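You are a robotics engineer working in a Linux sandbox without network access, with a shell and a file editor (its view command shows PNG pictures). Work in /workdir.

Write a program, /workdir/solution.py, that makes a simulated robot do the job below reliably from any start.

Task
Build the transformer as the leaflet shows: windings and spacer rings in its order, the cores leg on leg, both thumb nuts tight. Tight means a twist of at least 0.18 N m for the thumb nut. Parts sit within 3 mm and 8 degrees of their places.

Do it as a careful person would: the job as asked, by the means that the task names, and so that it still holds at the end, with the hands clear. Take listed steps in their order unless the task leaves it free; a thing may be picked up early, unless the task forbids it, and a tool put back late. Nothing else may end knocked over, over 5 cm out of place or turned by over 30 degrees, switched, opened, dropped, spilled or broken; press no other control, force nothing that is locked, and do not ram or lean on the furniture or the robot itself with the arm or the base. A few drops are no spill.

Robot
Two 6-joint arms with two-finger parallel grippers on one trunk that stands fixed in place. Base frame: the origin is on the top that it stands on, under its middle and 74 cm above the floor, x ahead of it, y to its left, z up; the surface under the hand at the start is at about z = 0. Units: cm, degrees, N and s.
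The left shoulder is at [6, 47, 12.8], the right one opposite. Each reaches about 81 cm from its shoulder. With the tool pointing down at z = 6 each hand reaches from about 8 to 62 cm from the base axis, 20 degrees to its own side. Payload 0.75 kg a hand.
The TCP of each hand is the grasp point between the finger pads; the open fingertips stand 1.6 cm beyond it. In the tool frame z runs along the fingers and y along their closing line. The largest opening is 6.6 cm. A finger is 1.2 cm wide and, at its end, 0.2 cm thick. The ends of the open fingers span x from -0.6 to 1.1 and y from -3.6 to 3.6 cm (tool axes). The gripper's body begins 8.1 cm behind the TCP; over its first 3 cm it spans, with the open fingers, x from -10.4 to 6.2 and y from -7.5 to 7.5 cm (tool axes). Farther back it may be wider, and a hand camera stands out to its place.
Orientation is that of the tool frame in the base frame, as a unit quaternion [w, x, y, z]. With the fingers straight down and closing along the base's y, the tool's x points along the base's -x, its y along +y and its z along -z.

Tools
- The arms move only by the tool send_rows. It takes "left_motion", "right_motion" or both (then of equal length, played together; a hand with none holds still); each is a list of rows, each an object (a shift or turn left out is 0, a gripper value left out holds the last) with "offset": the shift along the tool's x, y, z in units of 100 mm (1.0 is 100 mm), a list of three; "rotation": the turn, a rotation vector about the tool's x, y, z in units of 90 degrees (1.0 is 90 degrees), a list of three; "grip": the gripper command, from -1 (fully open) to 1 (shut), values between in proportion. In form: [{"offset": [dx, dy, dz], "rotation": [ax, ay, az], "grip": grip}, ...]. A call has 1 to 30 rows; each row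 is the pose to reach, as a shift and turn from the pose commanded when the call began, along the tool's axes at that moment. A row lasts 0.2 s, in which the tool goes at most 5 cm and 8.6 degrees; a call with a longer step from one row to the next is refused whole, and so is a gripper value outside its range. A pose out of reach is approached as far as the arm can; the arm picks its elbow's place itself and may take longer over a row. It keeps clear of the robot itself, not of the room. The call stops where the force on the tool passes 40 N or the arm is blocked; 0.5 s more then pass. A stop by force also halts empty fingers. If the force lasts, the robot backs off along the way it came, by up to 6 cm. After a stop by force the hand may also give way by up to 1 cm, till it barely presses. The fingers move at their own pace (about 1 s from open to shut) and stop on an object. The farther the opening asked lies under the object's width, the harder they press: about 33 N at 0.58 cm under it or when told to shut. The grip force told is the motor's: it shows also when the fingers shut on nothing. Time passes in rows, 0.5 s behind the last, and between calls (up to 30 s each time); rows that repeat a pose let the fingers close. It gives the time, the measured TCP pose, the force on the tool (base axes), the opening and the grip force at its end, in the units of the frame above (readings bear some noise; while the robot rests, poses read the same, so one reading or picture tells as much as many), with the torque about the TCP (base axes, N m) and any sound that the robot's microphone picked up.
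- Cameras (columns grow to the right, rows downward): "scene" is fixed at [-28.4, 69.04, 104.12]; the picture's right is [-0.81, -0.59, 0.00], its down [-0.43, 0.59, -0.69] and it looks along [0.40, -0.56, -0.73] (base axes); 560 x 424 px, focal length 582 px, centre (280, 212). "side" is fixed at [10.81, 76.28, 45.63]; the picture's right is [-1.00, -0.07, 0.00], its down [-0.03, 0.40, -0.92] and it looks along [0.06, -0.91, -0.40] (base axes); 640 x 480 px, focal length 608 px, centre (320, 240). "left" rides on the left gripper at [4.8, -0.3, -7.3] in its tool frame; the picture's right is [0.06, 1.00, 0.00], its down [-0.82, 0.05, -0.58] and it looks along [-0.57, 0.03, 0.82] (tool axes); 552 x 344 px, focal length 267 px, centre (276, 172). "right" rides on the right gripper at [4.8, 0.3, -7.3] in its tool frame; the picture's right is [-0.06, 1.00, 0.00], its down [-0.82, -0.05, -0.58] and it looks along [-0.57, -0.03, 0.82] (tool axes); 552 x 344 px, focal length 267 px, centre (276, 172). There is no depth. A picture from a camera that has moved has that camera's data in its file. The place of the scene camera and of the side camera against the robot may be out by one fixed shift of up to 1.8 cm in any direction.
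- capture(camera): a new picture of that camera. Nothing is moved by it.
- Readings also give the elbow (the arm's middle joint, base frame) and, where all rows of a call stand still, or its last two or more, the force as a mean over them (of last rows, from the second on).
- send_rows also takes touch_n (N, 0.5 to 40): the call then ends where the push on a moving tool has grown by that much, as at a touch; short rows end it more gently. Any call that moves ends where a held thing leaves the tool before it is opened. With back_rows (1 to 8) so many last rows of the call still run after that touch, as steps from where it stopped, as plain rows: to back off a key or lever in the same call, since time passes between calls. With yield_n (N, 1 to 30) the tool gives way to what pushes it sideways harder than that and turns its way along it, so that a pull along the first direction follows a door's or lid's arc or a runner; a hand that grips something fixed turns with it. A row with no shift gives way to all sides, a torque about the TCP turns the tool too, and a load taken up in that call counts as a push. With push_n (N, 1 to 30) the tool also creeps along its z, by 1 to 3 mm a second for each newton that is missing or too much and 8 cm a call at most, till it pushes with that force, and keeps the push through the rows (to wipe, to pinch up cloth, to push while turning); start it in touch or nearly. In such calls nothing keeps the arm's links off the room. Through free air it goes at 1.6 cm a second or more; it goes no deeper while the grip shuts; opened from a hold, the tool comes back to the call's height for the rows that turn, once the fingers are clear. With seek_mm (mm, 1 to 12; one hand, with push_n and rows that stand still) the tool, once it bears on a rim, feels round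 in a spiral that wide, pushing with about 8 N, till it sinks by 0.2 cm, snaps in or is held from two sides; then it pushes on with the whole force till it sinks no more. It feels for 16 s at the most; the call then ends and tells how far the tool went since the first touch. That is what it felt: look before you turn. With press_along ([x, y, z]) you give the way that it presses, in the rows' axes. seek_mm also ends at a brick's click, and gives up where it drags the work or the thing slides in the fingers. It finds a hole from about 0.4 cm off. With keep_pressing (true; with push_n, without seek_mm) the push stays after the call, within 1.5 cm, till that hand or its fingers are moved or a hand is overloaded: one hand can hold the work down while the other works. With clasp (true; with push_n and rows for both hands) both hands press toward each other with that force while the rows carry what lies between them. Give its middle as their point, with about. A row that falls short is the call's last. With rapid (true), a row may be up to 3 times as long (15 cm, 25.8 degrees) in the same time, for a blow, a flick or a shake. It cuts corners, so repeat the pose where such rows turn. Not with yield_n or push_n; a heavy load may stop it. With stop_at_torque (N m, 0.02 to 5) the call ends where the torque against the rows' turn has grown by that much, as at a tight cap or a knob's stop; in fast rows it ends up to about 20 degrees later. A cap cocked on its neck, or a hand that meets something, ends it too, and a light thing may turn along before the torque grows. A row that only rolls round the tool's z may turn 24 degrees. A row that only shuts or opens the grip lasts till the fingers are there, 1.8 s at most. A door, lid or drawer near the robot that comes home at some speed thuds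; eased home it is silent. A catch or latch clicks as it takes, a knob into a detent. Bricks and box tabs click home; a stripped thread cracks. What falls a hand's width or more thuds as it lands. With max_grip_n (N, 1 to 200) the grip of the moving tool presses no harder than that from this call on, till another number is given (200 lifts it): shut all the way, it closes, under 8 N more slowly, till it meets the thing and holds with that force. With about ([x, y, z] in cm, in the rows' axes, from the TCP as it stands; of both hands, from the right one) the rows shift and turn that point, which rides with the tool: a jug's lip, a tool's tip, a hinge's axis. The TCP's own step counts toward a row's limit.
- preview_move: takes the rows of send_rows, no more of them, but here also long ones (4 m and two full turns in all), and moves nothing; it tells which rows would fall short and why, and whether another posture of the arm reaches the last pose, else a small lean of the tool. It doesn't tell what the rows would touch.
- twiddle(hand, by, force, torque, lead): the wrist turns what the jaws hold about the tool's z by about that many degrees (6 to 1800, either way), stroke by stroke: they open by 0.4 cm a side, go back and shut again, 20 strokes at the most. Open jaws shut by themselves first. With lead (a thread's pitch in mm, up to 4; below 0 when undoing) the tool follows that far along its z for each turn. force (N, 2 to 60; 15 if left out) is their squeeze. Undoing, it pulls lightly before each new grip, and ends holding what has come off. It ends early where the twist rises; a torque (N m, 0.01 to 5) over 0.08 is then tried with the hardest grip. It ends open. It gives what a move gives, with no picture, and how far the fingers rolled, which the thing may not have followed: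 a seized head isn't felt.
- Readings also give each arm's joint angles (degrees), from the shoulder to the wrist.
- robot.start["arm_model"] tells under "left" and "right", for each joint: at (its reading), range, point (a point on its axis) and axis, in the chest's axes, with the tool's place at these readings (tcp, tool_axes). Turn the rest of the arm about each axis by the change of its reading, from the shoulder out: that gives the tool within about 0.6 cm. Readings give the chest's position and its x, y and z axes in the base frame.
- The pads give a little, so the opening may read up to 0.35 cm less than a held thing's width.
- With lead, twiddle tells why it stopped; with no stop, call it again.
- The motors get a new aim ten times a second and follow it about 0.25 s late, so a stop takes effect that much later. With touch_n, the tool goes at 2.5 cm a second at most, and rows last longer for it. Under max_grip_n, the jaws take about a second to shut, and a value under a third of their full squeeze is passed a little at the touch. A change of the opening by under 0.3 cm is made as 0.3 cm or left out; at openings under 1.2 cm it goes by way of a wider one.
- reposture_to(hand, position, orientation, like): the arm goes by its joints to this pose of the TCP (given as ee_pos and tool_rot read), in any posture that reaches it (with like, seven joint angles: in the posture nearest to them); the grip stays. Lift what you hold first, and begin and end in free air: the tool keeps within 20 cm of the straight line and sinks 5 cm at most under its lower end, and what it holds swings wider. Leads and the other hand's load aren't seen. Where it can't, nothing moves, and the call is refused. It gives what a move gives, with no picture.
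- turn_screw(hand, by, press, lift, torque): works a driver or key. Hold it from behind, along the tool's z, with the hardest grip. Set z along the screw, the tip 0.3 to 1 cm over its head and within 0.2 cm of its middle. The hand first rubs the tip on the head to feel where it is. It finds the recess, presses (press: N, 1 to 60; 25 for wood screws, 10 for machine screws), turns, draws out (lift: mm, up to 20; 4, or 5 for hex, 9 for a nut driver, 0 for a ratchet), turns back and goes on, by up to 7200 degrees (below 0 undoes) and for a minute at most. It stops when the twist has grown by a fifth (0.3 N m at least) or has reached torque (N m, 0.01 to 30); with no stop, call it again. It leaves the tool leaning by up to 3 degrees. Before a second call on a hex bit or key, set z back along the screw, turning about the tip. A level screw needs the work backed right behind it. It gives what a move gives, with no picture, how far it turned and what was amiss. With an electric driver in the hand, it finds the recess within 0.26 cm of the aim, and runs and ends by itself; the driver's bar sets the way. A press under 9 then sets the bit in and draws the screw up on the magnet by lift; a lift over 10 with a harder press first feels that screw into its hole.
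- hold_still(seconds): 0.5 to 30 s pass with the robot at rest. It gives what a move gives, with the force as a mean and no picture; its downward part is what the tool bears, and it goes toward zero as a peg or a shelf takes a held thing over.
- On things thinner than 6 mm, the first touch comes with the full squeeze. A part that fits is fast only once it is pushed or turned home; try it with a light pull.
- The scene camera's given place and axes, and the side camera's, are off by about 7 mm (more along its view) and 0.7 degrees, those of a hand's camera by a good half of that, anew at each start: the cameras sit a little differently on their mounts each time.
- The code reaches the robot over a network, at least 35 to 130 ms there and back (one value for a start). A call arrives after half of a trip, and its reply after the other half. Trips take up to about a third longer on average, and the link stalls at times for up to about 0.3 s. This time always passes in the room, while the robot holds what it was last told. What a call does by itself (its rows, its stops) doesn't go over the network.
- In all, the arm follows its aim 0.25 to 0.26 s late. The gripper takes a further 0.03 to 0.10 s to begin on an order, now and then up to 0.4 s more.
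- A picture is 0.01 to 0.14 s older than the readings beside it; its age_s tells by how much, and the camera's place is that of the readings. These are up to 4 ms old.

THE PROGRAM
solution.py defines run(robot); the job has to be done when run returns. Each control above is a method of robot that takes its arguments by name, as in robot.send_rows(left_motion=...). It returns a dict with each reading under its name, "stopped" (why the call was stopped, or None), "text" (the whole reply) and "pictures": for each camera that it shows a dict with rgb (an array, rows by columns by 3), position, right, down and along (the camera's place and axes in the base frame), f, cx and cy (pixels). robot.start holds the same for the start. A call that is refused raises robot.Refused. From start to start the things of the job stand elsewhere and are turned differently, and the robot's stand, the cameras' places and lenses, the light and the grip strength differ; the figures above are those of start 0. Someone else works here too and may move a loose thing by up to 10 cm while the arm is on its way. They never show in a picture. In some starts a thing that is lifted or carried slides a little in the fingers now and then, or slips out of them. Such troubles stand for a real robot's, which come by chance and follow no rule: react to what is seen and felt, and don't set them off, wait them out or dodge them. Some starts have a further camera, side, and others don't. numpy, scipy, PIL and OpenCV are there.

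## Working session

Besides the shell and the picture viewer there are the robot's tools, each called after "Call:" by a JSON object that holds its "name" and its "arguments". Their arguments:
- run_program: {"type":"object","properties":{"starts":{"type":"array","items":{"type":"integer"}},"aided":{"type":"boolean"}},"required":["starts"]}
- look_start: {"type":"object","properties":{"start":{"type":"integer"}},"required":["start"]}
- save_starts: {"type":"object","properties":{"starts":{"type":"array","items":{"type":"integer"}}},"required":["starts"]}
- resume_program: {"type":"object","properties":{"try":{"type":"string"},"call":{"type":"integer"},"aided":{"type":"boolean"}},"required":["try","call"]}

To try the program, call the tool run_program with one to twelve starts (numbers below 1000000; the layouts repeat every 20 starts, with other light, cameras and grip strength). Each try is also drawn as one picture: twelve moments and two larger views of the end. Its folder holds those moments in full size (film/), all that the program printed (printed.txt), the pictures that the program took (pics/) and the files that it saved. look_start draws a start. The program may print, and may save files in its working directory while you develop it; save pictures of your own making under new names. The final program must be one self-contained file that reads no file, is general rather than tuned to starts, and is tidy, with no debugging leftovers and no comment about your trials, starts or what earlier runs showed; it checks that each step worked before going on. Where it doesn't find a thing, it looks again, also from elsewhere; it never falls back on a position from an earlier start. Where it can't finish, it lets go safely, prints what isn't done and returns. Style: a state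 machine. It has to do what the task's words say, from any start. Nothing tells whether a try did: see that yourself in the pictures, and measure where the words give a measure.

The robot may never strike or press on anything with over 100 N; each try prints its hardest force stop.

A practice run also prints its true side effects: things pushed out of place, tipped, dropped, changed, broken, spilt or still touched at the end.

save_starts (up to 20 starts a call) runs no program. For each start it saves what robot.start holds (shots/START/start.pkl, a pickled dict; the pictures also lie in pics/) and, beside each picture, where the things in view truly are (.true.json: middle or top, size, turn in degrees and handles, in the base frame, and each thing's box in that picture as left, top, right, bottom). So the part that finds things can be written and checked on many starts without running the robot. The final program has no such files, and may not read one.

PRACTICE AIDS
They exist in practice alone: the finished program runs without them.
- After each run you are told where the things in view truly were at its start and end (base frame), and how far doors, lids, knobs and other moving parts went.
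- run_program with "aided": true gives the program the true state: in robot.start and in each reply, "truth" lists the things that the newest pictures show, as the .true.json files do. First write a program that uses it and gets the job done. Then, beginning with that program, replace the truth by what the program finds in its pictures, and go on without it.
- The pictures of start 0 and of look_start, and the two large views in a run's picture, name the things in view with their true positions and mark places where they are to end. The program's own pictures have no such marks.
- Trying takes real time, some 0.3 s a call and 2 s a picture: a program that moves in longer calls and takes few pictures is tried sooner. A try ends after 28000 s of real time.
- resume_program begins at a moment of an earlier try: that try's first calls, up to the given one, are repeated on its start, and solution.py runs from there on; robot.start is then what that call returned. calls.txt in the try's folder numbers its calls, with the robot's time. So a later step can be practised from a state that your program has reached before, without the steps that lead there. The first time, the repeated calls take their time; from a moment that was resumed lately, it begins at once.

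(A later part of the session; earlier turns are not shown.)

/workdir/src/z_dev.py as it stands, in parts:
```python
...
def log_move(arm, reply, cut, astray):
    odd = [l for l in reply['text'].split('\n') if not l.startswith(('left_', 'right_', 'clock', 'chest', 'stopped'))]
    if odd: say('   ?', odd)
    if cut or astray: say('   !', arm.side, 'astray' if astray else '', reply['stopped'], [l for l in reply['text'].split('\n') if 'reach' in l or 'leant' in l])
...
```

Call:
{"name": "run_program", "arguments": {"starts": [40,44,45,51,53,54,56,58]}}

```text
start 40: the program ran to its end; ended at 374 s after 225 calls; force stops 0; side effects: none; picture: runs/026_start40/film.png
truly, at the start (base frame, cm): 
truly, at the end (base frame, cm): 
Giving up: no clear way for the right hand
Not in place: spacer ring, red winding, upper core, clamp bar, thumb nut, thumb nut

start 44: the program ran to its end; ended at 541 s after 319 calls; force stops 0; side effects: none; picture: runs/026_start44/film.png
truly, at the start (base frame, cm): 
truly, at the end (base frame, cm): 
Giving up: the taped winding is not to be found
Not in place: taped winding, spacer ring, red winding, upper core, clamp bar, thumb nut, thumb nut

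start 45: the program ran to its end; ended at 335 s after 203 calls; force stops 0; side effects: none; picture: runs/026_start45/film.png
truly, at the start (base frame, cm): 
truly, at the end (base frame, cm): 
Giving up: the lower core is not where it was
Not in place: lower core, coil former, copper winding, spacer ring, taped winding, spacer ring, red winding, upper core, clamp bar, thumb nut, thumb nut

start 51: the program ran to its end; ended at 360 s after 307 calls; force stops 0; side effects: none; picture: runs/026_start51/film.png
truly, at the start (base frame, cm): 
truly, at the end (base frame, cm): 
Giving up: no hand can get at the lower core
Not in place: lower core, coil former, copper winding, spacer ring, taped winding, spacer ring, red winding, upper core, clamp bar, thumb nut, thumb nut

start 53: the program ran to its end; ended at 570 s after 342 calls; force stops 0; side effects: none; picture: runs/026_start53/film.png
truly, at the start (base frame, cm): 
truly, at the end (base frame, cm): 
Giving up: the upper core is not where it was
Not in place: upper core, clamp bar, thumb nut, thumb nut

start 54: the program ran to its end; ended at 279 s after 142 calls; force stops 0; side effects: none; picture: runs/026_start54/film.png
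truly, at the start (base frame, cm): 
truly, at the end (base frame, cm): 
Giving up: the lower core is not where it was
Not in place: lower core, coil former, copper winding, spacer ring, taped winding, spacer ring, red winding, upper core, clamp bar, thumb nut, thumb nut

start 56: the program ran to its end; ended at 788 s after 482 calls; force stops 0; side effects: none; picture: runs/026_start56/film.png
truly, at the start (base frame, cm): 
truly, at the end (base frame, cm): transformer base middle [31.3, -5.9, 4.4], turned -25.0 degrees; ferrite core middle [31.3, -5.9, 2.4], turned -25.0 degrees; ferrite core middle [31.3, -6.0, 5.5], turned 156.0 degrees; coil former middle [31.3, -5.9, 3.9], turned 80.0 degrees; copper winding middle [31.3, -5.9, 2.6], turned -150.0 degrees; spacer ring middle [31.3, -6.0, 4.9], turned -117.0 degrees; taped winding middle [31.3, -6.0, 4.2], turned 65.0 degrees; spacer ring middle [31.3, -5.9, 3.4], turned -114.0 degrees; red winding middle [31.3, -5.9, 5.5], turned 63.0 degrees; clamp bar middle [31.3, -5.9, 7.5], turned 155.0 degrees; thumb nut middle [26.8, -3.8, 8.8], turned 35.0 degrees; thumb nut middle [35.8, -8.0, 8.8], turned 137.0 degrees; orange fuse middle [34.9, 40.4, 2.6], turned -90.0 degrees; orange fuse middle [30.9, 40.4, 2.6], turned -90.0 degrees; yellow fuse middle [34.9, 34.0, 2.6], turned -90.0 degrees; driver card middle [39.3, 40.4, 3.2], turned -90.0 degrees
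The transformer is built.

start 58: the program ran to its end; ended at 1232 s after 827 calls; force stops 0; side effects: none; picture: runs/026_start58/film.png
truly, at the start (base frame, cm): 
truly, at the end (base frame, cm): transformer base middle [32.9, -1.1, 4.4], turned -4.0 degrees; ferrite core middle [32.9, -1.1, 2.4], turned -4.0 degrees; ferrite core middle [32.9, -1.1, 5.5], turned -5.0 degrees; coil former middle [32.9, -1.1, 3.9], turned 57.0 degrees; copper winding middle [32.8, -1.1, 2.6], turned 96.0 degrees; spacer ring middle [32.8, -1.1, 4.9], turned -95.0 degrees; taped winding middle [32.9, -1.0, 4.2], turned -19.0 degrees; spacer ring middle [32.8, -1.0, 3.4], turned -94.0 degrees; red winding middle [32.9, -1.0, 5.5], turned 99.0 degrees; clamp bar middle [32.9, -1.1, 7.5], turned 176.0 degrees; thumb nut middle [37.9, -1.5, 8.6], turned -106.0 degrees; thumb nut middle [27.9, -0.8, 8.6], turned 99.0 degrees; yellow fuse middle [34.9, 44.0, 2.6], turned -90.0 degrees; orange fuse middle [30.9, 44.0, 2.6], turned -90.0 degrees; control card middle [39.3, 44.0, 3.2], turned -90.0 degrees; short terminal block middle [26.5, 44.0, 2.4], turned -90.0 degrees
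Giving up: the thumb nut is not where it was
Not in place: thumb nut
```

```bash
cd /workdir && for s in 40 44 45 51 53 54; do echo "=== $s"; grep -v '^   s ' runs/026_start$s/log.txt | grep -n -E 'TROUBLE|PLAN|\?|!|close|errors|found' | cut -c1-220 | head -50; done
```

```text
=== 40
2:   ? ["left joints allow a turn about the tool's z of: [180.0, -160.0]"]
3:   ? ["right joints allow a turn about the tool's z of: [160.0, -180.0]"]
4:   ? ["left joints allow a turn about the tool's z of: [220.0, -120.0]"]
5:   ? ["left joints allow a turn about the tool's z of: [220.0, -120.0]"]
6:   ? ["left joints allow a turn about the tool's z of: [220.0, -120.0]"]
7:   ? ["left joints allow a turn about the tool's z of: [230.0, -120.0]"]
8:   ? ["left joints allow a turn about the tool's z of: [230.0, -110.0]"]
9:   ? ["left joints allow a turn about the tool's z of: [230.0, -110.0]"]
10:   ? ["left joints allow a turn about the tool's z of: [230.0, -110.0]"]
11:   ? ["left joints allow a turn about the tool's z of: [180.0, -160.0]"]
12:   ? ["right joints allow a turn about the tool's z of: [130.0, -210.0]"]
13:   ? ["right joints allow a turn about the tool's z of: [130.0, -210.0]"]
14:   ? ["right joints allow a turn about the tool's z of: [130.0, -210.0]"]
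15:   ? ["right joints allow a turn about the tool's z of: [130.0, -220.0]"]
16:   ? ["right joints allow a turn about the tool's z of: [120.0, -220.0]"]
17:   ? ["right joints allow a turn about the tool's z of: [120.0, -220.0]"]
18:   ? ["right joints allow a turn about the tool's z of: [120.0, -220.0]"]
19:   ? ["right joints allow a turn about the tool's z of: [160.0, -180.0]"]
21:   ? ["left joints allow a turn about the tool's z of: [70.0, -270.0]"]
22:   ? ["left joints allow a turn about the tool's z of: [60.0, -280.0]"]
24:   ? ["left joints allow a turn about the tool's z of: [110.0, -230.0]"]
26:   ? ["left joints allow a turn about the tool's z of: [170.0, -170.0]"]
28:   ? ["left joints allow a turn about the tool's z of: [230.0, -110.0]"]
30:   ? ["left joints allow a turn about the tool's z of: [290.0, -60.0]"]
32:   ? ["left joints allow a turn about the tool's z of: [190.0, -160.0]"]
33:   ? ["right joints allow a turn about the tool's z of: [50.0, -290.0]"]
35:   ? ["right joints allow a turn about the tool's z of: [110.0, -230.0]"]
37:   ? ["right joints allow a turn about the tool's z of: [170.0, -170.0]"]
39:   ? ["right joints allow a turn about the tool's z of: [220.0, -120.0]"]
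41:   ? ["right joints allow a turn about the tool's z of: [280.0, -60.0]"]
44:errors [array([-0.59,  0.55, -0.42,  1.62,  0.57, -0.61, -0.04,  0.  , -0.04,  0.02, -0.12,  0.11,  0.08]), array([ 1.4 ,  0.12,  0.31, -4.2 , -0.72, -2.28, -0.02, -0.01,  0.  , -0.01, -0.07, -0.22, -0.09])] base [30.
47:PLAN lower core right cost 0.1 pitch 0 [30.16  2.21  0.8 ]
49:   ? ["right joints allow a turn about the tool's z of: [110.0, -230.0]"]
50:   ? ["right joints allow a turn about the tool's z of: [110.0, -240.0]"]
51: close [0.51, 0.37] [ 0.03  0.   -0.1  -0.08 -0.25 -0.02]
53:   ? ["right joints allow a turn about the tool's z of: [110.0, -230.0]"]
54:   ? ["right joints allow a turn about the tool's z of: [110.0, -230.0]"]
55:   ? ["right joints allow a turn about the tool's z of: [110.0, -230.0]"]
56:   ? ["right joints allow a turn about the tool's z of: [110.0, -230.0]"]
57:   ? ["right joints allow a turn about the tool's z of: [110.0, -230.0]"]
59:   ? ["right joints allow a turn about the tool's z of: [110.0, -230.0]"]
62:   ? ["right joints allow a turn about the tool's z of: [210.0, -130.0]"]
65:   ? ["right joints allow a turn about the tool's z of: [210.0, -130.0]"]
67:   ? ["right joints allow a turn about the tool's z of: [210.0, -130.0]"]
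71:   ? ["right joints allow a turn about the tool's z of: [210.0, -130.0]"]
72:   ? ["right joints allow a turn about the tool's z of: [210.0, -130.0]"]
73:   ? ["right joints allow a turn about the tool's z of: [210.0, -130.0]"]
74:   ? ["right joints allow a turn about the tool's z of: [210.0, -130.0]"]
77:   ? ["right joints allow a turn about the tool's z of: [210.0, -130.0]"]
84:   ? ["right joints allow a turn about the tool's z of: [210.0, -130.0]"]
=== 44
2:   ? ["left joints allow a turn about the tool's z of: [180.0, -160.0]"]
3:   ? ["right joints allow a turn about the tool's z of: [160.0, -180.0]"]
4:   ? ["left joints allow a turn about the tool's z of: [220.0, -120.0]"]
5:   ? ["left joints allow a turn about the tool's z of: [220.0, -120.0]"]
6:   ? ["left joints allow a turn about the tool's z of: [220.0, -120.0]"]
7:   ? ["left joints allow a turn about the tool's z of: [230.0, -120.0]"]
8:   ? ["left joints allow a turn about the tool's z of: [230.0, -110.0]"]
9:   ? ["left joints allow a turn about the tool's z of: [230.0, -110.0]"]
10:   ? ["left joints allow a turn about the tool's z of: [230.0, -110.0]"]
11:   ? ["left joints allow a turn about the tool's z of: [180.0, -160.0]"]
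12:   ? ["right joints allow a turn about the tool's z of: [130.0, -210.0]"]
13:   ? ["right joints allow a turn about the tool's z of: [130.0, -210.0]"]
14:   ? ["right joints allow a turn about the tool's z of: [130.0, -210.0]"]
15:   ? ["right joints allow a turn about the tool's z of: [130.0, -220.0]"]
16:   ? ["right joints allow a turn about the tool's z of: [120.0, -220.0]"]
17:   ? ["right joints allow a turn about the tool's z of: [120.0, -220.0]"]
18:   ? ["right joints allow a turn about the tool's z of: [120.0, -220.0]"]
19:   ? ["right joints allow a turn about the tool's z of: [160.0, -180.0]"]
21:   ? ["left joints allow a turn about the tool's z of: [110.0, -240.0]"]
22:   ? ["left joints allow a turn about the tool's z of: [60.0, -290.0]"]
24:   ? ["left joints allow a turn about the tool's z of: [170.0, -170.0]"]
25:   ? ["left joints allow a turn about the tool's z of: [170.0, -170.0]"]
27:   ? ["left joints allow a turn about the tool's z of: [230.0, -120.0]"]
29:   ? ["left joints allow a turn about the tool's z of: [280.0, -60.0]"]
31:   ? ["left joints allow a turn about the tool's z of: [180.0, -160.0]"]
32:   ? ["right joints allow a turn about the tool's z of: [60.0, -290.0]"]
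34:   ? ["right joints allow a turn about the tool's z of: [110.0, -230.0]"]
36:   ? ["right joints allow a turn about the tool's z of: [170.0, -170.0]"]
38:   ? ["right joints allow a turn about the tool's z of: [280.0, -60.0]"]
39:   ? ["right joints allow a turn about the tool's z of: [280.0, -60.0]"]
42:errors [array([ 2.66,  1.92, -0.78, -9.11, -0.17,  3.91, -0.08,  0.01, -0.02,  0.02, -0.09,  0.19,  0.01]), array([ 0.21,  0.89, -0.95,  0.06, -0.51, -1.01, -0.08, -0.05, -0.01, -0.05,  0.03,  0.13,  0.05])] base [15.
45:PLAN lower core left cost 1.2 pitch 0 [15.82  4.01  0.8 ]
47:   ? ["right joints allow a turn about the tool's z of: [170.0, -170.0]"]
48:   ? ["right joints allow a turn about the tool's z of: [160.0, -190.0]"]
49:   ? ["left joints allow a turn about the tool's z of: [320.0, -20.0]"]
50: close [0.53, 0.43] [ 0.   -0.05 -0.27  0.35  0.04  0.14]
52:   ? ["left joints allow a turn about the tool's z of: [320.0, -20.0]"]
53:   ? ["left joints allow a turn about the tool's z of: [320.0, -20.0]"]
54:   ? ["left joints allow a turn about the tool's z of: [320.0, -20.0]"]
55:   ? ["left joints allow a turn about the tool's z of: [320.0, -20.0]"]
56:   ? ["left joints allow a turn about the tool's z of: [320.0, -20.0]"]
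58:   ? ["left joints allow a turn about the tool's z of: [320.0, -20.0]"]
61:   ? ["left joints allow a turn about the tool's z of: [160.0, -180.0]"]
62:   ? ["left joints allow a turn about the tool's z of: [90.0, -260.0]"]
65:   ? ["left joints allow a turn about the tool's z of: [90.0, -260.0]"]
67:   ? ["left joints allow a turn about the tool's z of: [90.0, -260.0]"]
71:   ? ["left joints allow a turn about the tool's z of: [90.0, -260.0]"]
72:   ? ["left joints allow a turn about the tool's z of: [90.0, -260.0]"]
73:   ? ["left joints allow a turn about the tool's z of: [80.0, -260.0]"]
76:   ? ["left joints allow a turn about the tool's z of: [90.0, -260.0]"]
=== 45
2:   ? ["left joints allow a turn about the tool's z of: [180.0, -160.0]"]
3:   ? ["right joints allow a turn about the tool's z of: [160.0, -180.0]"]
4:   ? ["left joints allow a turn about the tool's z of: [220.0, -120.0]"]
5:   ? ["left joints allow a turn about the tool's z of: [220.0, -120.0]"]
6:   ? ["left joints allow a turn about the tool's z of: [220.0, -120.0]"]
7:   ? ["left joints allow a turn about the tool's z of: [230.0, -120.0]"]
8:   ? ["left joints allow a turn about the tool's z of: [230.0, -110.0]"]
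9:   ? ["left joints allow a turn about the tool's z of: [230.0, -110.0]"]
10:   ? ["left joints allow a turn about the tool's z of: [230.0, -110.0]"]
11:   ? ["left joints allow a turn about the tool's z of: [180.0, -160.0]"]
12:   ? ["right joints allow a turn about the tool's z of: [130.0, -210.0]"]
13:   ? ["right joints allow a turn about the tool's z of: [130.0, -210.0]"]
14:   ? ["right joints allow a turn about the tool's z of: [130.0, -210.0]"]
15:   ? ["right joints allow a turn about the tool's z of: [130.0, -220.0]"]
16:   ? ["right joints allow a turn about the tool's z of: [120.0, -220.0]"]
17:   ? ["right joints allow a turn about the tool's z of: [120.0, -220.0]"]
18:   ? ["right joints allow a turn about the tool's z of: [120.0, -220.0]"]
19:   ? ["right joints allow a turn about the tool's z of: [160.0, -180.0]"]
21:   ? ["right joints allow a turn about the tool's z of: [60.0, -280.0]"]
23:   ? ["right joints allow a turn about the tool's z of: [110.0, -230.0]"]
25:   ? ["right joints allow a turn about the tool's z of: [170.0, -170.0]"]
27:   ? ["right joints allow a turn about the tool's z of: [230.0, -110.0]"]
29:   ? ["right joints allow a turn about the tool's z of: [280.0, -60.0]"]
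31:   ? ["right joints allow a turn about the tool's z of: [160.0, -190.0]"]
32:   ? ["right joints allow a turn about the tool's z of: [160.0, -190.0]"]
33:   ? ["left joints allow a turn about the tool's z of: [60.0, -280.0]"]
34:   ? ["left joints allow a turn about the tool's z of: [50.0, -290.0]"]
36:   ? ["left joints allow a turn about the tool's z of: [110.0, -230.0]"]
38:   ? ["left joints allow a turn about the tool's z of: [170.0, -170.0]"]
40:   ? ["left joints allow a turn about the tool's z of: [230.0, -120.0]"]
42:   ? ["left joints allow a turn about the tool's z of: [290.0, -50.0]"]
45:errors [array([ 0.97,  0.65, -0.53, -0.98, -1.71,  2.01, -0.  ,  0.01, -0.01,  0.01, -0.13,  0.12,  0.15]), array([-0.05,  0.54, -0.23, -1.6 ,  0.99, -0.34, -0.04, -0.01, -0.01,  0.01, -0.12, -0.12,  0.01])] base [ 35
48:PLAN lower core left cost 2.5 pitch 10 [27.  0.  0.]
50:   ? ["left joints allow a turn about the tool's z of: [200.0, -140.0]"]
51: close [0.97, 0.69] [ 0.02  0.08  0.11 -0.01 -0.14 -0.49]
53:   ? ["left joints allow a turn about the tool's z of: [200.0, -140.0]"]
54:   ? ["left joints allow a turn about the tool's z of: [200.0, -140.0]"]
55:   ? ["left joints allow a turn about the tool's z of: [200.0, -140.0]"]
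57:   ? ["left joints allow a turn about the tool's z of: [200.0, -140.0]"]
60:   ? ["left joints allow a turn about the tool's z of: [110.0, -240.0]"]
61:   ? ["left joints allow a turn about the tool's z of: [110.0, -240.0]"]
62:   ? ["left joints allow a turn about the tool's z of: [110.0, -240.0]"]
63:   ? ["left joints allow a turn about the tool's z of: [110.0, -240.0]"]
64:   ? ["left joints allow a turn about the tool's z of: [110.0, -240.0]"]
66:PLAN lower core right cost 0.0 pitch 0 [ 35.53 -10.26   0.8 ]
68:   ? ["left joints allow a turn about the tool's z of: [180.0, -160.0]"]
69:   ? ["right joints allow a turn about the tool's z of: [150.0, -190.0]"]
70: close [0.81, 0.66] [-0.09 -0.09  0.05  0.1   0.06  0.76]
72:   ? ["right joints allow a turn about the tool's z of: [150.0, -190.0]"]
73:   ? ["right joints allow a turn about the tool's z of: [150.0, -190.0]"]
=== 51
2:   ? ["left joints allow a turn about the tool's z of: [180.0, -160.0]"]
3:   ? ["right joints allow a turn about the tool's z of: [160.0, -190.0]"]
4:   ? ["left joints allow a turn about the tool's z of: [220.0, -120.0]"]
5:   ? ["left joints allow a turn about the tool's z of: [220.0, -120.0]"]
6:   ? ["left joints allow a turn about the tool's z of: [220.0, -120.0]"]
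7:   ? ["left joints allow a turn about the tool's z of: [230.0, -120.0]"]
8:   ? ["left joints allow a turn about the tool's z of: [230.0, -110.0]"]
9:   ? ["left joints allow a turn about the tool's z of: [230.0, -110.0]"]
10:   ? ["left joints allow a turn about the tool's z of: [230.0, -110.0]"]
11:   ? ["left joints allow a turn about the tool's z of: [180.0, -160.0]"]
12:   ? ["right joints allow a turn about the tool's z of: [130.0, -210.0]"]
13:   ? ["right joints allow a turn about the tool's z of: [130.0, -210.0]"]
14:   ? ["right joints allow a turn about the tool's z of: [130.0, -210.0]"]
15:   ? ["right joints allow a turn about the tool's z of: [130.0, -220.0]"]
16:   ? ["right joints allow a turn about the tool's z of: [120.0, -220.0]"]
17:   ? ["right joints allow a turn about the tool's z of: [120.0, -220.0]"]
18:   ? ["right joints allow a turn about the tool's z of: [120.0, -220.0]"]
19:   ? ["right joints allow a turn about the tool's z of: [160.0, -180.0]"]
21:   ? ["left joints allow a turn about the tool's z of: [110.0, -230.0]"]
22:   ? ["left joints allow a turn about the tool's z of: [50.0, -290.0]"]
24:   ? ["left joints allow a turn about the tool's z of: [120.0, -230.0]"]
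26:   ? ["left joints allow a turn about the tool's z of: [170.0, -170.0]"]
28:   ? ["left joints allow a turn about the tool's z of: [220.0, -120.0]"]
30:   ? ["left joints allow a turn about the tool's z of: [290.0, -50.0]"]
32:   ? ["left joints allow a turn about the tool's z of: [180.0, -160.0]"]
33:   ? ["right joints allow a turn about the tool's z of: [90.0, -260.0]"]
35:   ? ["right joints allow a turn about the tool's z of: [120.0, -230.0]"]
36:   ? ["right joints allow a turn about the tool's z of: [120.0, -230.0]"]
39:errors [array([-0.66, -1.07,  0.13,  1.33, -0.77,  2.02,  0.11, -0.02,  0.01, -0.04, -0.07,  0.02, -0.01]), array([ 0.02, -0.46,  0.19,  1.13, -1.73, -1.18,  0.02,  0.  , -0.01,  0.  , -0.04, -0.23,  0.02])] base [ 6.
44:TROUBLE no hand can get at the lower core
48:   ? ["left joints allow a turn about the tool's z of: [180.0, -160.0]"]
49:   ? ["right joints allow a turn about the tool's z of: [160.0, -190.0]"]
50:   ? ["left joints allow a turn about the tool's z of: [210.0, -130.0]"]
51:   ? ["left joints allow a turn about the tool's z of: [210.0, -130.0]"]
52:   ? ["left joints allow a turn about the tool's z of: [210.0, -130.0]"]
53:   ? ["left joints allow a turn about the tool's z of: [220.0, -130.0]"]
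54:   ? ["left joints allow a turn about the tool's z of: [220.0, -120.0]"]
55:   ? ["left joints allow a turn about the tool's z of: [220.0, -120.0]"]
56:   ? ["left joints allow a turn about the tool's z of: [220.0, -120.0]"]
57:   ? ["left joints allow a turn about the tool's z of: [180.0, -160.0]"]
58:   ? ["right joints allow a turn about the tool's z of: [120.0, -220.0]"]
59:   ? ["right joints allow a turn about the tool's z of: [120.0, -220.0]"]
60:   ? ["right joints allow a turn about the tool's z of: [120.0, -220.0]"]
61:   ? ["right joints allow a turn about the tool's z of: [120.0, -230.0]"]
62:   ? ["right joints allow a turn about the tool's z of: [110.0, -230.0]"]
63:   ? ["right joints allow a turn about the tool's z of: [110.0, -230.0]"]
64:   ? ["right joints allow a turn about the tool's z of: [110.0, -230.0]"]
65:   ? ["right joints allow a turn about the tool's z of: [160.0, -190.0]"]
66: found [10.2   4.16  0.  ] 0.9981496848772858
68:TROUBLE no hand can get at the lower core
=== 53
2:   ? ["left joints allow a turn about the tool's z of: [180.0, -160.0]"]
3:   ? ["right joints allow a turn about the tool's z of: [160.0, -180.0]"]
4:   ? ["left joints allow a turn about the tool's z of: [220.0, -120.0]"]
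5:   ? ["left joints allow a turn about the tool's z of: [220.0, -120.0]"]
6:   ? ["left joints allow a turn about the tool's z of: [220.0, -120.0]"]
7:   ? ["left joints allow a turn about the tool's z of: [230.0, -120.0]"]
8:   ? ["left joints allow a turn about the tool's z of: [230.0, -110.0]"]
9:   ? ["left joints allow a turn about the tool's z of: [230.0, -110.0]"]
10:   ? ["left joints allow a turn about the tool's z of: [230.0, -110.0]"]
11:   ? ["left joints allow a turn about the tool's z of: [180.0, -160.0]"]
12:   ? ["right joints allow a turn about the tool's z of: [130.0, -210.0]"]
13:   ? ["right joints allow a turn about the tool's z of: [130.0, -210.0]"]
14:   ? ["right joints allow a turn about the tool's z of: [130.0, -210.0]"]
15:   ? ["right joints allow a turn about the tool's z of: [130.0, -220.0]"]
16:   ? ["right joints allow a turn about the tool's z of: [120.0, -220.0]"]
17:   ? ["right joints allow a turn about the tool's z of: [120.0, -220.0]"]
18:   ? ["right joints allow a turn about the tool's z of: [120.0, -220.0]"]
19:   ? ["right joints allow a turn about the tool's z of: [160.0, -180.0]"]
21:   ? ["right joints allow a turn about the tool's z of: [50.0, -290.0]"]
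23:   ? ["right joints allow a turn about the tool's z of: [110.0, -230.0]"]
25:   ? ["right joints allow a turn about the tool's z of: [170.0, -170.0]"]
27:   ? ["right joints allow a turn about the tool's z of: [230.0, -120.0]"]
29:   ? ["right joints allow a turn about the tool's z of: [290.0, -60.0]"]
31:   ? ["right joints allow a turn about the tool's z of: [160.0, -190.0]"]
32:   ? ["right joints allow a turn about the tool's z of: [160.0, -190.0]"]
33:   ? ["left joints allow a turn about the tool's z of: [60.0, -280.0]"]
34:   ? ["left joints allow a turn about the tool's z of: [50.0, -290.0]"]
36:   ? ["left joints allow a turn about the tool's z of: [110.0, -230.0]"]
38:   ? ["left joints allow a turn about the tool's z of: [170.0, -170.0]"]
40:   ? ["left joints allow a turn about the tool's z of: [230.0, -110.0]"]
42:   ? ["left joints allow a turn about the tool's z of: [290.0, -50.0]"]
45:errors [array([ 0.16,  0.37, -0.29, -0.84,  1.63,  0.8 , -0.03, -0.01,  0.01, -0.01, -0.08,  0.1 , -0.1 ]), array([-0.05, -0.28,  0.49,  0.75,  0.17, -1.21,  0.01, -0.01, -0.01, -0.03, -0.12, -0.19, -0.1 ])] base [39.
49:   ? ["left joints allow a turn about the tool's z of: [180.0, -160.0]"]
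50:   ? ["right joints allow a turn about the tool's z of: [290.0, -60.0]"]
51:   ? ["right joints allow a turn about the tool's z of: [290.0, -60.0]"]
53:   ? ["right joints allow a turn about the tool's z of: [280.0, -60.0]"]
54:   ? ["right joints allow a turn about the tool's z of: [280.0, -60.0]"]
55:   ? ["right joints allow a turn about the tool's z of: [280.0, -60.0]"]
56:   ? ["right joints allow a turn about the tool's z of: [280.0, -60.0]"]
58:   ? ["right joints allow a turn about the tool's z of: [280.0, -60.0]"]
59:   ? ["right joints allow a turn about the tool's z of: [280.0, -60.0]"]
62:PLAN lower core right cost 1.2 pitch 0 [37.06 -3.54  0.8 ]
64:   ? ["right joints allow a turn about the tool's z of: [310.0, -30.0]"]
65:   ? ["right joints allow a turn about the tool's z of: [310.0, -30.0]"]
66: close [0.5, 0.46] [-0.08  0.06 -0.   -0.    0.03 -0.12]
68:   ? ["right joints allow a turn about the tool's z of: [310.0, -30.0]"]
69:   ? ["right joints allow a turn about the tool's z of: [310.0, -30.0]"]
70:   ? ["right joints allow a turn about the tool's z of: [310.0, -30.0]"]
71:   ? ["right joints allow a turn about the tool's z of: [310.0, -30.0]"]
72:   ? ["right joints allow a turn about the tool's z of: [310.0, -30.0]"]
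=== 54
2:   ? ["left joints allow a turn about the tool's z of: [180.0, -160.0]"]
3:   ? ["right joints allow a turn about the tool's z of: [160.0, -180.0]"]
4:   ? ["left joints allow a turn about the tool's z of: [220.0, -120.0]"]
5:   ? ["left joints allow a turn about the tool's z of: [220.0, -120.0]"]
6:   ? ["left joints allow a turn about the tool's z of: [220.0, -120.0]"]
7:   ? ["left joints allow a turn about the tool's z of: [230.0, -120.0]"]
8:   ? ["left joints allow a turn about the tool's z of: [230.0, -110.0]"]
9:   ? ["left joints allow a turn about the tool's z of: [230.0, -110.0]"]
10:   ? ["left joints allow a turn about the tool's z of: [230.0, -110.0]"]
11:   ? ["left joints allow a turn about the tool's z of: [180.0, -160.0]"]
12:   ? ["right joints allow a turn about the tool's z of: [130.0, -210.0]"]
13:   ? ["right joints allow a turn about the tool's z of: [130.0, -210.0]"]
14:   ? ["right joints allow a turn about the tool's z of: [130.0, -210.0]"]
15:   ? ["right joints allow a turn about the tool's z of: [130.0, -220.0]"]
16:   ? ["right joints allow a turn about the tool's z of: [120.0, -220.0]"]
17:   ? ["right joints allow a turn about the tool's z of: [120.0, -220.0]"]
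18:   ? ["right joints allow a turn about the tool's z of: [120.0, -220.0]"]
19:   ? ["right joints allow a turn about the tool's z of: [160.0, -180.0]"]
21:   ? ["left joints allow a turn about the tool's z of: [70.0, -270.0]"]
22:   ? ["left joints allow a turn about the tool's z of: [60.0, -280.0]"]
24:   ? ["left joints allow a turn about the tool's z of: [110.0, -230.0]"]
26:   ? ["left joints allow a turn about the tool's z of: [170.0, -170.0]"]
28:   ? ["left joints allow a turn about the tool's z of: [230.0, -110.0]"]
30:   ? ["left joints allow a turn about the tool's z of: [290.0, -50.0]"]
32:   ? ["left joints allow a turn about the tool's z of: [190.0, -160.0]"]
33:   ? ["right joints allow a turn about the tool's z of: [50.0, -290.0]"]
35:   ? ["right joints allow a turn about the tool's z of: [110.0, -230.0]"]
37:   ? ["right joints allow a turn about the tool's z of: [170.0, -170.0]"]
39:   ? ["right joints allow a turn about the tool's z of: [230.0, -120.0]"]
41:   ? ["right joints allow a turn about the tool's z of: [280.0, -60.0]"]
44:errors [array([ 0.11,  0.12,  0.17, -0.4 ,  0.11, -1.97, -0.01, -0.  , -0.01, -0.01, -0.09,  0.06,  0.13]), array([-0.16, -0.41,  0.6 ,  0.67, -0.67, -3.94, -0.03, -0.02, -0.01, -0.01, -0.04, -0.04, -0.01])] base [30.
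47:PLAN lower core left cost 0.1 pitch 0 [30.1  -0.05  0.8 ]
49:   ? ["right joints allow a turn about the tool's z of: [160.0, -180.0]"]
50:   ? ["right joints allow a turn about the tool's z of: [150.0, -190.0]"]
51:   ? ["left joints allow a turn about the tool's z of: [80.0, -260.0]"]
52: close [0.41, 0.35] [-0.02  0.01  0.06 -0.01 -0.17  0.19]
53:TROUBLE the lower core is not where it was
55:   ? ["left joints allow a turn about the tool's z of: [80.0, -260.0]"]
56:   ? ["left joints allow a turn about the tool's z of: [80.0, -260.0]"]
58:   ? ["left joints allow a turn about the tool's z of: [170.0, -170.0]"]
59:   ? ["left joints allow a turn about the tool's z of: [170.0, -170.0]"]
60:   ? ["left joints allow a turn about the tool's z of: [170.0, -170.0]"]
61: found [14.69  5.36  0.  ] 0.8777213535242441
63:PLAN lower core left cost 0.1 pitch 0 [30.1  -0.05  0.8 ]
65:   ? ["left joints allow a turn about the tool's z of: [80.0, -260.0]"]
66: close [0.37, 0.3] [-0.05  0.    0.08  0.08 -0.23 -0.11]
67:TROUBLE the lower core is not where it was
69:   ? ["left joints allow a turn about the tool's z of: [80.0, -260.0]"]
70:   ? ["left joints allow a turn about the tool's z of: [80.0, -260.0]"]
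72:   ? ["left joints allow a turn about the tool's z of: [170.0, -170.0]"]
```

```bash
cd /workdir && cat > dev/lg <<'E'
#!/bin/bash
# dev/lg RUN [pattern]
grep -v -E '^   s |joints allow a turn' runs/$1/log.txt | grep -E "${2:-.}" | cut -c1-${W:-200}
E
chmod +x dev/lg
sed -i "s/if not l.startswith(('left_', 'right_', 'clock', 'chest', 'stopped'))\]/if not l.startswith(('left_', 'right_', 'clock', 'chest', 'stopped')) and 'joints allow' not in l]/" src/z_dev.py
for s in 40 44 45 51 53 54 56 58; do echo "=== $s"; dev/lg 026_start$s 'TROUBLE|\?|!' | uniq -c | head -14; done; cat src/f_find.py
```

```text
=== 40
      1 TROUBLE the spacer ring hangs askew in the fingers
      8 TROUBLE no clear way for the right hand
=== 44
      1    ! left astray stopped in row 7 (left hand): the held thing left the tool; the commanded pose is now the measured one []
      1 TROUBLE the left arm was stopped on its way
      1    ! left  stopped in row 30 (left hand): the held thing left the tool; the commanded pose is now the measured one []
      1 TROUBLE the left arm was stopped on its way
      1 TROUBLE the taped winding is not in its place
      5 TROUBLE the taped winding is not where it was
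      1 TROUBLE the taped winding is not to be found
=== 45
      1    ! right  stopped in row 5 (right hand): the held thing left the tool; the commanded pose is now the measured one []
      1 TROUBLE the right arm was stopped on its way
      1    ! right astray stopped in row 4 (right hand): the held thing left the tool; the commanded pose is now the measured one []
      1 TROUBLE the right arm was stopped on its way
      7 TROUBLE the lower core is not where it was
=== 51
      9 TROUBLE no hand can get at the lower core
=== 53
      9 TROUBLE the upper core is not where it was
=== 54
      9 TROUBLE the lower core is not where it was
=== 56
      1    ! right astray stopped in row 10 (right hand): the held thing left the tool; the commanded pose is now the measured one []
      1 TROUBLE the right arm was stopped on its way
      2 TROUBLE the base is not where it was
=== 58
      1    ! left  stopped in row 5 (left hand): the held thing left the tool; the commanded pose is now the measured one []
      1 TROUBLE the left arm was stopped on its way
      1    ! left astray stopped in row 6 (left hand): the held thing left the tool; the commanded pose is now the measured one []
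      1 TROUBLE the left arm was stopped on its way
      1    ! right  stopped in row 8 (right hand): the torque grew by the amount asked; the commanded pose is now the measured one []
      1    ! right astray stopped in row 6 (right hand): the torque grew by the amount asked; the commanded pose is now the measured one []
      1    ! right astray stopped in row 13 (right hand): the held thing left the tool; the commanded pose is now the measured one []
      1 TROUBLE the right arm was stopped on its way
      1 TROUBLE the thumb nut hangs askew in the fingers
      1    ! right astray stopped in row 11 (right hand): the torque grew by the amount asked; the commanded pose is now the measured one []
      1 TROUBLE the thumb nut is not in its place
      1 TROUBLE no hand can get at the thumb nut
      1 TROUBLE the thumb nut is not where it was
      3 TROUBLE no hand can get at the thumb nut


# ---------------------------------------------------------------- finding things on the bench

CELL = 0.2
BENCH_X, BENCH_Y = np.arange(-12, 68, CELL), np.arange(-66, 56, CELL)
GRID = np.stack(np.meshgrid(BENCH_X, BENCH_Y, indexing='ij'), -1)
Sighting = collections.namedtuple('Sighting', 'score shape view fit')


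def from_above(view, image, z):
    """An image laid onto the bench's grid at height z, and where that is seen well."""
    camera = view.camera
    lens = np.array([[view.f, 0, view.centre[0]], [0, view.f, view.centre[1]], [0, 0, 1]])
    corner = np.array([BENCH_X[0], BENCH_Y[0], z]) - camera[:3, 3]
    warp = lens @ camera[:3, :3].T @ np.c_[[0, CELL, 0], [CELL, 0, 0], corner]
    top, seen = [cv2.warpPerspective(a, warp, GRID.shape[1::-1], flags=cv2.WARP_INVERSE_MAP | cv2.INTER_LINEAR)
                 for a in (image, 1 - view.hidden)]
    steep = (BENCH_X[:, None] - camera[0, 3]) ** 2 + (BENCH_Y - camera[1, 3]) ** 2 < (1.3 * corner[2]) ** 2
    return top, (seen > 0) & steep


def stencil(inside, around, yaw):
    """A filter on the bench's grid: the mean inside a thing less the mean around it."""
    x, y = np.mgrid[-38:39, -38:39] * CELL
    x, y = np.abs(x * math.cos(yaw) + y * math.sin(yaw)), np.abs(y * math.cos(yaw) - x * math.sin(yaw))
    inner, outer = inside(x, y), around(x, y)
    return (inner / inner.sum() - outer / outer.sum()).astype(np.float32)


def peaks(view, likeness, z, inside, around, yaws, least):
    """Places where a picture is more alike inside a stencil than around it, best first."""
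    top, seen = from_above(view, likeness, z)
    if not seen.any():
        return []
    j, i, columns, rows = cv2.boundingRect(seen.astype(np.uint8))
    window = np.s_[i:i + rows, j:j + columns]
    top = (top * seen)[window]
    scores = [cv2.filter2D(top, -1, stencil(inside, around, yaw), borderType=cv2.BORDER_CONSTANT) for yaw in yaws]
    best, turn = np.max(scores, axis=0), np.argmax(scores, axis=0)
    found = np.argwhere((best > least) & (best == cv2.dilate(best, np.ones((15, 15), np.uint8))))
    return sorted([(best[a, b], pose(rot_z(yaws[turn[a, b]]), (*GRID[window][a, b], 0))) for a, b in found],
                  key=lambda peak: -peak[0])


def within(x, y, length, width):
    return (x < length) & (y < width)


def base_guesses(view):
    """The base gives itself away by the thin dark frame of its pocket."""
    light = np.log(view.image.mean(2) + 10)
    grooves = np.clip(cv2.morphologyEx(light, cv2.MORPH_BLACKHAT, np.ones((11, 11), np.uint8)), 0, 0.8) / 0.8
    return peaks(view, grooves, 1.05, lambda x, y: within(x, y, 3.5, 1.6) & ~within(x, y, 3.0, 1.1),
                 lambda x, y: within(x, y, 2.5, 0.7) | within(x, y, 4.8, 3.0) & ~within(x, y, 4.0, 2.1),
                 np.arange(0, 180, 7.5) * DEG, 0.25)


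def sight_base(view, guess):
    """Fits the base in a picture whose camera may still be some degrees off."""
    start = view.slide(BASE, [inv(view.camera) @ guess], 8)[0]
    fits = [view.fit(BASE, start @ pose(rot_y(a * DEG) @ rot_x(b * DEG)), info(1, 1, 2, 5, 5, 6), reaches=(8, 5, 3, 2, 2))
            for a, b in ((0, 0), (4, 0), (-4, 0), (0, 4), (0, -4))]
    fit = max(fits, key=lambda f: f.support)
    return Sighting(fit.support * min(1.0, fit.amount / 120), BASE, view, fit)


def find_base(views):
    """All good sightings of the base in these pictures, best first."""
    guesses = sorted([(score, view, guess) for view in views for score, guess in base_guesses(view)],
                     key=lambda item: -item[0])
    found = sorted([sight_base(view, guess) for _, view, guess in guesses[:10]], key=lambda s: -s.score)
    return [s for s in found if s.score > 0.87 and apart(seen_at(s), seen_at(found[0])) < 9]


def sight_assembly(view, body, guesses, reach, others):
    """Fits the base and what is built on it, sliding it by up to reach pixels from the best guess."""
    starts = view.slide(body, [inv(view.camera) @ T for T in guesses], reach, others)[:3]
    if reach > 30:
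        starts = view.slide(body, [T @ pose(rot_z(turn * DEG)) for T in starts for turn in (0, -5, 5)], 15, others)[:3]
    fits = [view.fit(body, T, info(0.5, 0.5, 0.3, 0.4, 0.4, 3), others, (5, 3, 2.5, 2)) for T in starts]
    fit = max(fits, key=lambda f: f.support)
    return Sighting(fit.support * min(1.0, fit.amount / 50), body, view, fit)


def seen_at(sighting):
    return sighting.view.camera @ sighting.fit.pose


def levelled(T, z=0.0):
    return pose(rot_z(yaw_of(T)), (T[0, 3], T[1, 3], z))


def alike(shape, fit, T):
    """The same fit, turned about the shape's own axis as near to T as its symmetry allows."""
    turn = yaw_of(inv(fit.pose) @ T)
    spin = rot_z(turn if shape.is_round else turn - wrap(turn, math.pi))
    both = np.kron(np.eye(2), spin)
    return fit._replace(pose=fit.pose @ pose(spin), information=both.T @ fit.information @ both)


def bench_colour(views):
    middle = (GRID[..., 0] > 12) & (GRID[..., 0] < 40) & (np.abs(GRID[..., 1]) < 28)
    tops = [from_above(view, view.image, 0) for view in views]
    return np.median(np.vstack([top[seen & middle] for top, seen in tops]), axis=0)


def judge(view, shape, fit):
    """Scores a fit by its edges, the colours within and around it, and how much of it is in sight."""
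    if fit.amount == 0:
        return Sighting(0.0, shape, view, fit)
    mask = view.covered(shape, fit.pose)
    core = grown(mask, -1) if grown(mask, -1).sum() > 0.3 * mask.sum() else mask
    band = grown(mask, 5) - grown(mask, 2)
    colour = view.mean(shape.colour, core)
    contrast = ramp(1 - view.mean(shape.colour, band) / (colour + 0.01), 0.1, 0.65)
    sight = view.shows(view.project(apply(fit.pose, shape.points))).mean()
    return Sighting(float(fit.support * ramp(colour, 0.1, 0.55) * contrast * ramp(sight, 0.2, 0.85)), shape, view, fit)


def sight_part(view, shape, guess, turn, reach):
    """Fits a part that stands level near guess, turned from it by up to turn degrees."""
    start = inv(view.camera) @ guess
    scale = view.f / max(start[2, 3], 5)
    turns = [0] if shape.is_round else np.linspace(-turn, turn, 1 + 2 * math.ceil(turn * DEG * shape.length * scale / 4))
    starts = view.slide(shape, [start @ pose(rot_z(t * DEG)) for t in turns], round(reach * scale))
    fits = [view.fit(shape, T, info(1, 1, 0.25, 0.6, 0.6, 10), reaches=(5, 3, 2, 2) if scale > 12 else (4, 2.5, 2))
            for T in starts[:2]]
    return max([judge(view, shape, fit) for fit in fits], key=lambda s: s.score)


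def part_sightings(view, shape, z, may_hold):
    """Everything in a picture that looks like this part, standing at height z in a place that may hold it."""
    wall = shape.width - (shape.bore or -1)
    yaws = [0.0] if shape.is_round else np.arange(0, 180, 60 / shape.length) * DEG
    guesses = peaks(view, view.colours[shape.colour], z + 0.6 * shape.height,
                    lambda x, y: (shape.outside(x, y) < 0) & (shape.outside(x, y) > -wall),
                    lambda x, y: (np.abs(shape.outside(x, y) - 0.9) < 0.5) | (shape.outside(x, y) < -wall - 0.4),
                    yaws, 0.2)
    guesses = [at_height(guess, z) for _, guess in guesses if may_hold(shape, at_height(guess, z))]
    found = [sight_part(view, shape, guess, 10 if shape is BAR else 40, 1.2) for guess in guesses[:6]]
    return [s for s in found if s.score > 0.35]
```

```bash
cd /workdir && cat src/d_eye.py
```

```text
# ---------------------------------------------------------------- seeing with a hand camera

FINGER = np.array([[1.576, 1.781, -2.0], [0.847, 0.183, TIP_Z], [0.847, -0.015, TIP_Z],
                   [-0.134, -0.015, TIP_Z], [-1.459, 0.356, -2.0]])
Edges = collections.namedtuple('Edges', 'points pixels normals weights')
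Fit = collections.namedtuple('Fit', 'pose information support amount')


def camera_pose(picture):
    u, _, vt = np.linalg.svd(np.c_[picture['right'], picture['down'], picture['along']])
    return pose(u @ vt, picture['position'])


def finger_outline(side, width):
    return (FINGER + [0, width / 2, 0]) * [1, side, 1]


class View:
    """A picture from a hand camera, with the state of its arm."""

    def __init__(self, picture, arm):
        self.arm, self.q, self.width = arm, arm.q, arm.width
        self.rgb, self.f = picture['rgb'], picture['f']
        self.centre = np.array([picture['cx'], picture['cy']]) - 0.5
        self.image = cv2.GaussianBlur(self.rgb.astype(np.float32), (0, 0), 0.6)
        self.hidden = np.zeros(self.rgb.shape[:2], np.uint8)

    @property
    def camera(self):
        return self.arm.true_pose(self.q) @ self.arm.mount

    def hide_fingers(self):
        drop = 60 if self.width > 6.2 else 30
        for side in (-1, 1):
            outer, *tip, inner = self.project(apply(inv(self.arm.finger_mount), finger_outline(side, self.width)))
            outer = tip[0] + (outer - tip[0]) * drop / (outer[1] - tip[0][1])
            inner = tip[2] + (inner - tip[2]) * 300 / (inner[1] - tip[2][1])
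            corners = [outer, *tip, inner, inner + (side * 900, 0), outer + (side * 900, 0)]
            cv2.fillPoly(self.hidden, [np.rint(corners).astype(np.int32)], 1)
        self.hidden = cv2.dilate(self.hidden, np.ones((3, 3), np.uint8))
        return self

    def project(self, points):
        return points[..., :2] / np.maximum(points[..., 2:], 0.1) * self.f + self.centre

    def rays(self, pixels):
        return np.c_[(pixels - self.centre) / self.f, np.ones(len(pixels))]

    def on_level(self, pixels, z):
        camera = self.camera
        rays = self.rays(np.atleast_2d(pixels)) @ camera[:3, :3].T
        return camera[:3, 3] + rays * ((z - camera[2, 3]) / np.minimum(rays[:, 2:], -0.05))

    def shows(self, pixels):
        rows, columns = self.hidden.shape
        u, v = np.rint(pixels[..., 0]).astype(int), np.rint(pixels[..., 1]).astype(int)
        inside = (u >= 1) & (u < columns - 1) & (v >= 1) & (v < rows - 1)
        return inside & (self.hidden[v * inside, u * inside] == 0)

    def normals(self, T, points, tangents):
        """Pixels of edge points, the edges' normals there and their foreshortening."""
        seen = apply(T, points)
        pixels = self.project(seen)
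        along = self.project(seen + 0.01 * tangents @ T[:3, :3].T) - pixels
        length = np.linalg.norm(along, axis=1) + 1e-9
        return pixels, np.c_[along[:, 1], -along[:, 0]] / length[:, None], length * seen[:, 2] / self.f * 100

    def edges(self, shape, T, others=(), gap=2.5):
        """The edge points of a shape at T (camera frame) that nothing hides, and how much each counts."""
        points, tangents = shape.edges(inv(T)[:3, 3])
        pixels, normals, length = self.normals(T, points, tangents)
        depth = apply(T, points)[:, 2]
        keep = (depth > 1) & (length > 0.25) & self.shows(pixels + gap * normals) & self.shows(pixels - gap * normals)
        points, pixels, normals, length, depth = [a[keep] for a in (points, pixels, normals, length, depth)]
        across = np.array([-gap, -0.15, 0, 0.15, gap])
        rays = self.rays((pixels + across[:, None, None] * normals).reshape(-1, 2))
        reach, met = [a.reshape(5, -1) for a in shape.cast(T, rays)]
        keep = (reach[2] > depth - 0.03) & (met[0] == met[1]) & (met[3] == met[4]) & (met[1] + met[3] > 0)
        for other, at in others:
            keep &= (other.cast(at, rays)[0].reshape(5, -1)[::2] > depth - 0.25).all(0)
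        outline = (met[1] != met[3])[keep]
        points, pixels, normals, length, depth = [a[keep] for a in (points, pixels, normals, length, depth)]
        between = pixels[None] - pixels[:, None]
        along = np.abs(between[..., 0] * normals[:, None, 1] - between[..., 1] * normals[:, None, 0])
        beside = np.abs((between * normals[:, None]).sum(2))
        crowded = ((along < 0.6 * shape.step * self.f / depth) & (beside > 0.7) & (beside < 3)
                   & (np.abs(normals @ normals.T) > 0.8)).any(1)
        weights = np.where(outline, np.where(crowded, 0.7, 1.0), np.where(crowded, 0.05, 0.4)) * length
        return Edges(points, pixels, normals, weights)

    def steps(self, pixels, normals, reach):
        """Where the colour steps along each normal, and how strongly."""
        s = np.arange(-reach - 1, reach + 1.01, 0.5)
        aside = np.array([-1.2, 0, 1.2])[None, :, None, None] * np.c_[-normals[:, 1], normals[:, 0]][:, None, None]
        grid = pixels[:, None, None] + s[None, None, :, None] * normals[:, None, None] + aside
        profile = sample(self.image, grid.reshape(-1, len(s), 2)).reshape(len(pixels), 3, len(s), 3).mean(1)
        slope = np.linalg.norm(profile[:, 2:] - profile[:, :-2], axis=2)
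        a, b, c = slope[:, :-2], slope[:, 1:-1], slope[:, 2:]
        peak = (b >= a) & (b > c)
        place = s[2:-2] + np.where(peak, 0.25 * (a - c) / np.minimum(a - 2 * b + c, -1e-6), 0)
        return place, np.where(peak, b / np.sqrt(profile[:, 2:-2].mean(2) + 20), 0)

    def pull(self, T, start, spread, edges, reach):
        """Moves T so that the edge points lie on colour steps, held back towards start by spread."""
        points, pixels, normals, weights = edges
        place, strength = self.steps(pixels, normals, reach)
        merit = strength ** 2 / (strength ** 2 + 0.25) * (strength > 0.2)
        merit *= np.sqrt(strength / (strength.max(1, keepdims=True) + 1e-9))
        each = np.arange(len(points))
        for softness in reach * np.array([0.6, 0.4, 0.3, 0.25]):
            seen = apply(T, points)
            gaps = place - ((self.project(seen) - pixels) * normals).sum(1)[:, None]
            scores = merit / (1 + (gaps / softness) ** 2) ** 2
            best = scores.argmax(1)
            gap, weight = gaps[each, best], 4 * scores[each, best] * weights
            slope = np.c_[normals, -(normals * seen[:, :2]).sum(1) / seen[:, 2]] * (self.f / seen[:, 2:]) @ T[:3, :3]
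            J = np.c_[slope, np.cross(points, slope)]
            information = J.T @ (J * weight[:, None])
            T = T @ twist(np.linalg.solve(information + spread, J.T @ (weight * gap) + spread @ untwist(inv(T) @ start)))
        found = (np.abs(gap) < 1) & (weight > 0)
        return Fit(T, information, weights[found].sum() / weights.sum(), weights.sum())

    def fit(self, shape, T, spread, others=(), reaches=(6, 3.5, 2.5, 2)):
        """Fits a shape's edges to the picture, beginning at T (camera frame)."""
        fit = Fit(T, np.zeros((6, 6)), 0.0, 0.0)
        for reach in reaches:
            edges = self.edges(shape, fit.pose, others)
            if len(edges.points) < 8:
                return fit._replace(support=0.0, amount=0.0)
            fit = self.pull(fit.pose, T, spread, edges, reach)
        return fit

    def colours(self):
        """How much each pixel looks like each material, judged against the bench's own colour."""
        r, g, b = np.log(self.image / self.arm.bench_colour + 0.03).transpose(2, 0, 1)
        light, warm = np.maximum(r, np.maximum(g, b)), r - b
        hue, vivid = (r - g) / np.maximum(warm, 0.2), ramp(warm, 0.33, 0.58)
        tint = cv2.blur(warm, (3, 3))
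        bench = ramp(np.abs(tint), 0.08, 0.045) * ramp(light, -0.75, -0.6) * ramp(light, 0.55, 0.4)
        return {
            'yellow': vivid * ramp(hue, 0.34, 0.26),
            'brass': vivid * ramp(hue, 0.41, 0.35),
            'copper': vivid * ramp(hue, 0.33, 0.39) * ramp(hue, 0.72, 0.62),
            'red': vivid * ramp(hue, 0.65, 0.78) * ramp(light, -0.45, -0.2),
            'brown': ramp(r - g, 0.12, 0.24) * ramp(light, 0.1, -0.1) * ramp(hue, 0.4, 0.55),
            'dark': ramp(2.5 * np.clip(tint, 0, 0.1) - light, 0.25, 0.55) * ramp(r - g, 0.24, 0.14),
            'white': ramp(np.minimum(r, b), -0.1, 0.7) * (1 - vivid),
            'steel': ramp(light, -0.25, 0.1) * (1 - bench) * (1 - vivid),
            'plain': 1 - vivid,
            'bench': bench}

    def covered(self, shape, T, others=()):
        """A mask of the pixels in which a shape at T would show."""
        mask = np.zeros_like(self.hidden)
        outline = self.project(apply(T, shape.points))
        low = np.maximum(outline.min(0) - 2, 0).astype(int)
        high = np.clip(outline.max(0) + 3, low, mask.shape[::-1]).astype(int)
        pixels = np.mgrid[low[0]:high[0], low[1]:high[1]].reshape(2, -1).T
        depths = [body.cast(at, self.rays(pixels))[0] for body, at in [(shape, T), *others]]
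        mask[pixels[:, 1], pixels[:, 0]] = (depths[0] < np.inf) & (depths[0] == np.min(depths, axis=0))
        return mask

    def mean(self, colour, mask):
        chosen = (mask > 0) & (self.hidden == 0)
        return float(self.colours[colour][chosen].sum() / (chosen.sum() + 3))

    def grain(self):
        """Direction of the colour steps at each pixel, as a doubled angle."""
        image = cv2.GaussianBlur(self.image, (0, 0), 1.1)
        dx, dy = cv2.Sobel(image, cv2.CV_32F, 1, 0) / 8, cv2.Sobel(image, cv2.CV_32F, 0, 1) / 8
        xx, xy, yy = (dx * dx).sum(2), (dx * dy).sum(2), (dy * dy).sum(2)
        return np.dstack([xx - yy, 2 * xy]) * ((1 - self.hidden) / (xx + yy + 0.3 * (image.mean(2) + 20)))[..., None]

    def slide(self, shape, starts, reach, others=()):
        """Slides a shape across the picture from each start to where its edges match; best matches first."""
        field, size, found = np.pad(self.grain, ((reach, reach), (reach, reach), (0, 0))), 2 * reach + 1, []
        for T in starts:
            edges, score = self.edges(shape, T, others), np.zeros((size, size))
            for (u, v), (a, b), weight in zip(np.rint(edges.pixels).astype(int), edges.normals, edges.weights):
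                score += field[v:v + size, u:u + size] @ (weight * np.array([a * a - b * b, 2 * a * b], np.float32))
            if len(edges.points) >= 10:
                v, u = np.unravel_index(score.argmax(), score.shape)
                by = np.array([u - reach, v - reach, 0]) * apply(T, edges.points)[:, 2].mean() / self.f
                found.append((score.max() / (edges.weights.sum() + 10), shifted(T, by)))
        return [T for _, T in sorted(found, key=lambda item: -item[0])] or list(starts)


def sample(image, pixels):
    return cv2.remap(image, pixels.astype(np.float32), None, cv2.INTER_LINEAR, borderMode=cv2.BORDER_REPLICATE)


def ramp(values, zero, one):
    return np.clip((values - zero) / (one - zero), 0, 1)


def grown(mask, by):
    disc = cv2.getStructuringElement(cv2.MORPH_ELLIPSE, (2 * abs(by) + 1,) * 2)
    return (cv2.dilate if by > 0 else cv2.erode)(mask.astype(np.uint8), disc)


def find_mount(views):
    """Finds where the camera really sits on the hand, from the outline of the open fingers."""
    view = copy.copy(views[0])
    view.image = np.median([v.image for v in views], axis=0)
    points, tangents = [], []
    for side in (-1, 1):
        corners = finger_outline(side, view.width)
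        for a, b, shares in ((0, 1, np.linspace(0, 0.94, 20)), (2, 3, np.linspace(0.2, 0.8, 8)),
                             (3, 4, np.linspace(0.06, 1, 20))):
            points.append(corners[a] + np.outer(shares, corners[b] - corners[a]))
            tangents.append(np.tile((corners[a] - corners[b]) * side, (len(shares), 1)))
    points, tangents, T = np.vstack(points), np.vstack(tangents), inv(view.arm.finger_mount)
    normals = view.normals(T, points, tangents)[1]
    shifts = np.array(list(itertools.product(*[np.arange(-r, r + 0.01, 0.1) for r in (1, 1, 2)])))
    pixels = view.project(apply(T, points)[None] + shifts[:, None])
    light = np.log(cv2.GaussianBlur(view.image.mean(2), (0, 0), 1.5) + 10)
    contrast = np.clip(sample(light, pixels + 2.5 * normals) - sample(light, pixels - 2.5 * normals), -0.6, 0.6)
    fit = start = Fit(shifted(T, shifts[contrast.mean(1).argmax()]), None, 0, 0)
    for reach in (5, 3, 2, 2):
        pixels, normals, _ = view.normals(fit.pose, points, tangents)
        edges = Edges(points, pixels, normals, view.shows(pixels + (0, 4)) * 1.0)
        fit = view.pull(fit.pose, start.pose, info(0.3, 0.3, 0.3, 0.25, 0.25, 0.25), edges, reach)
    if fit.support < 0.7:
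        raise Trouble('the %s camera does not see its own fingers' % view.arm.side)
    return inv(fit.pose)
```

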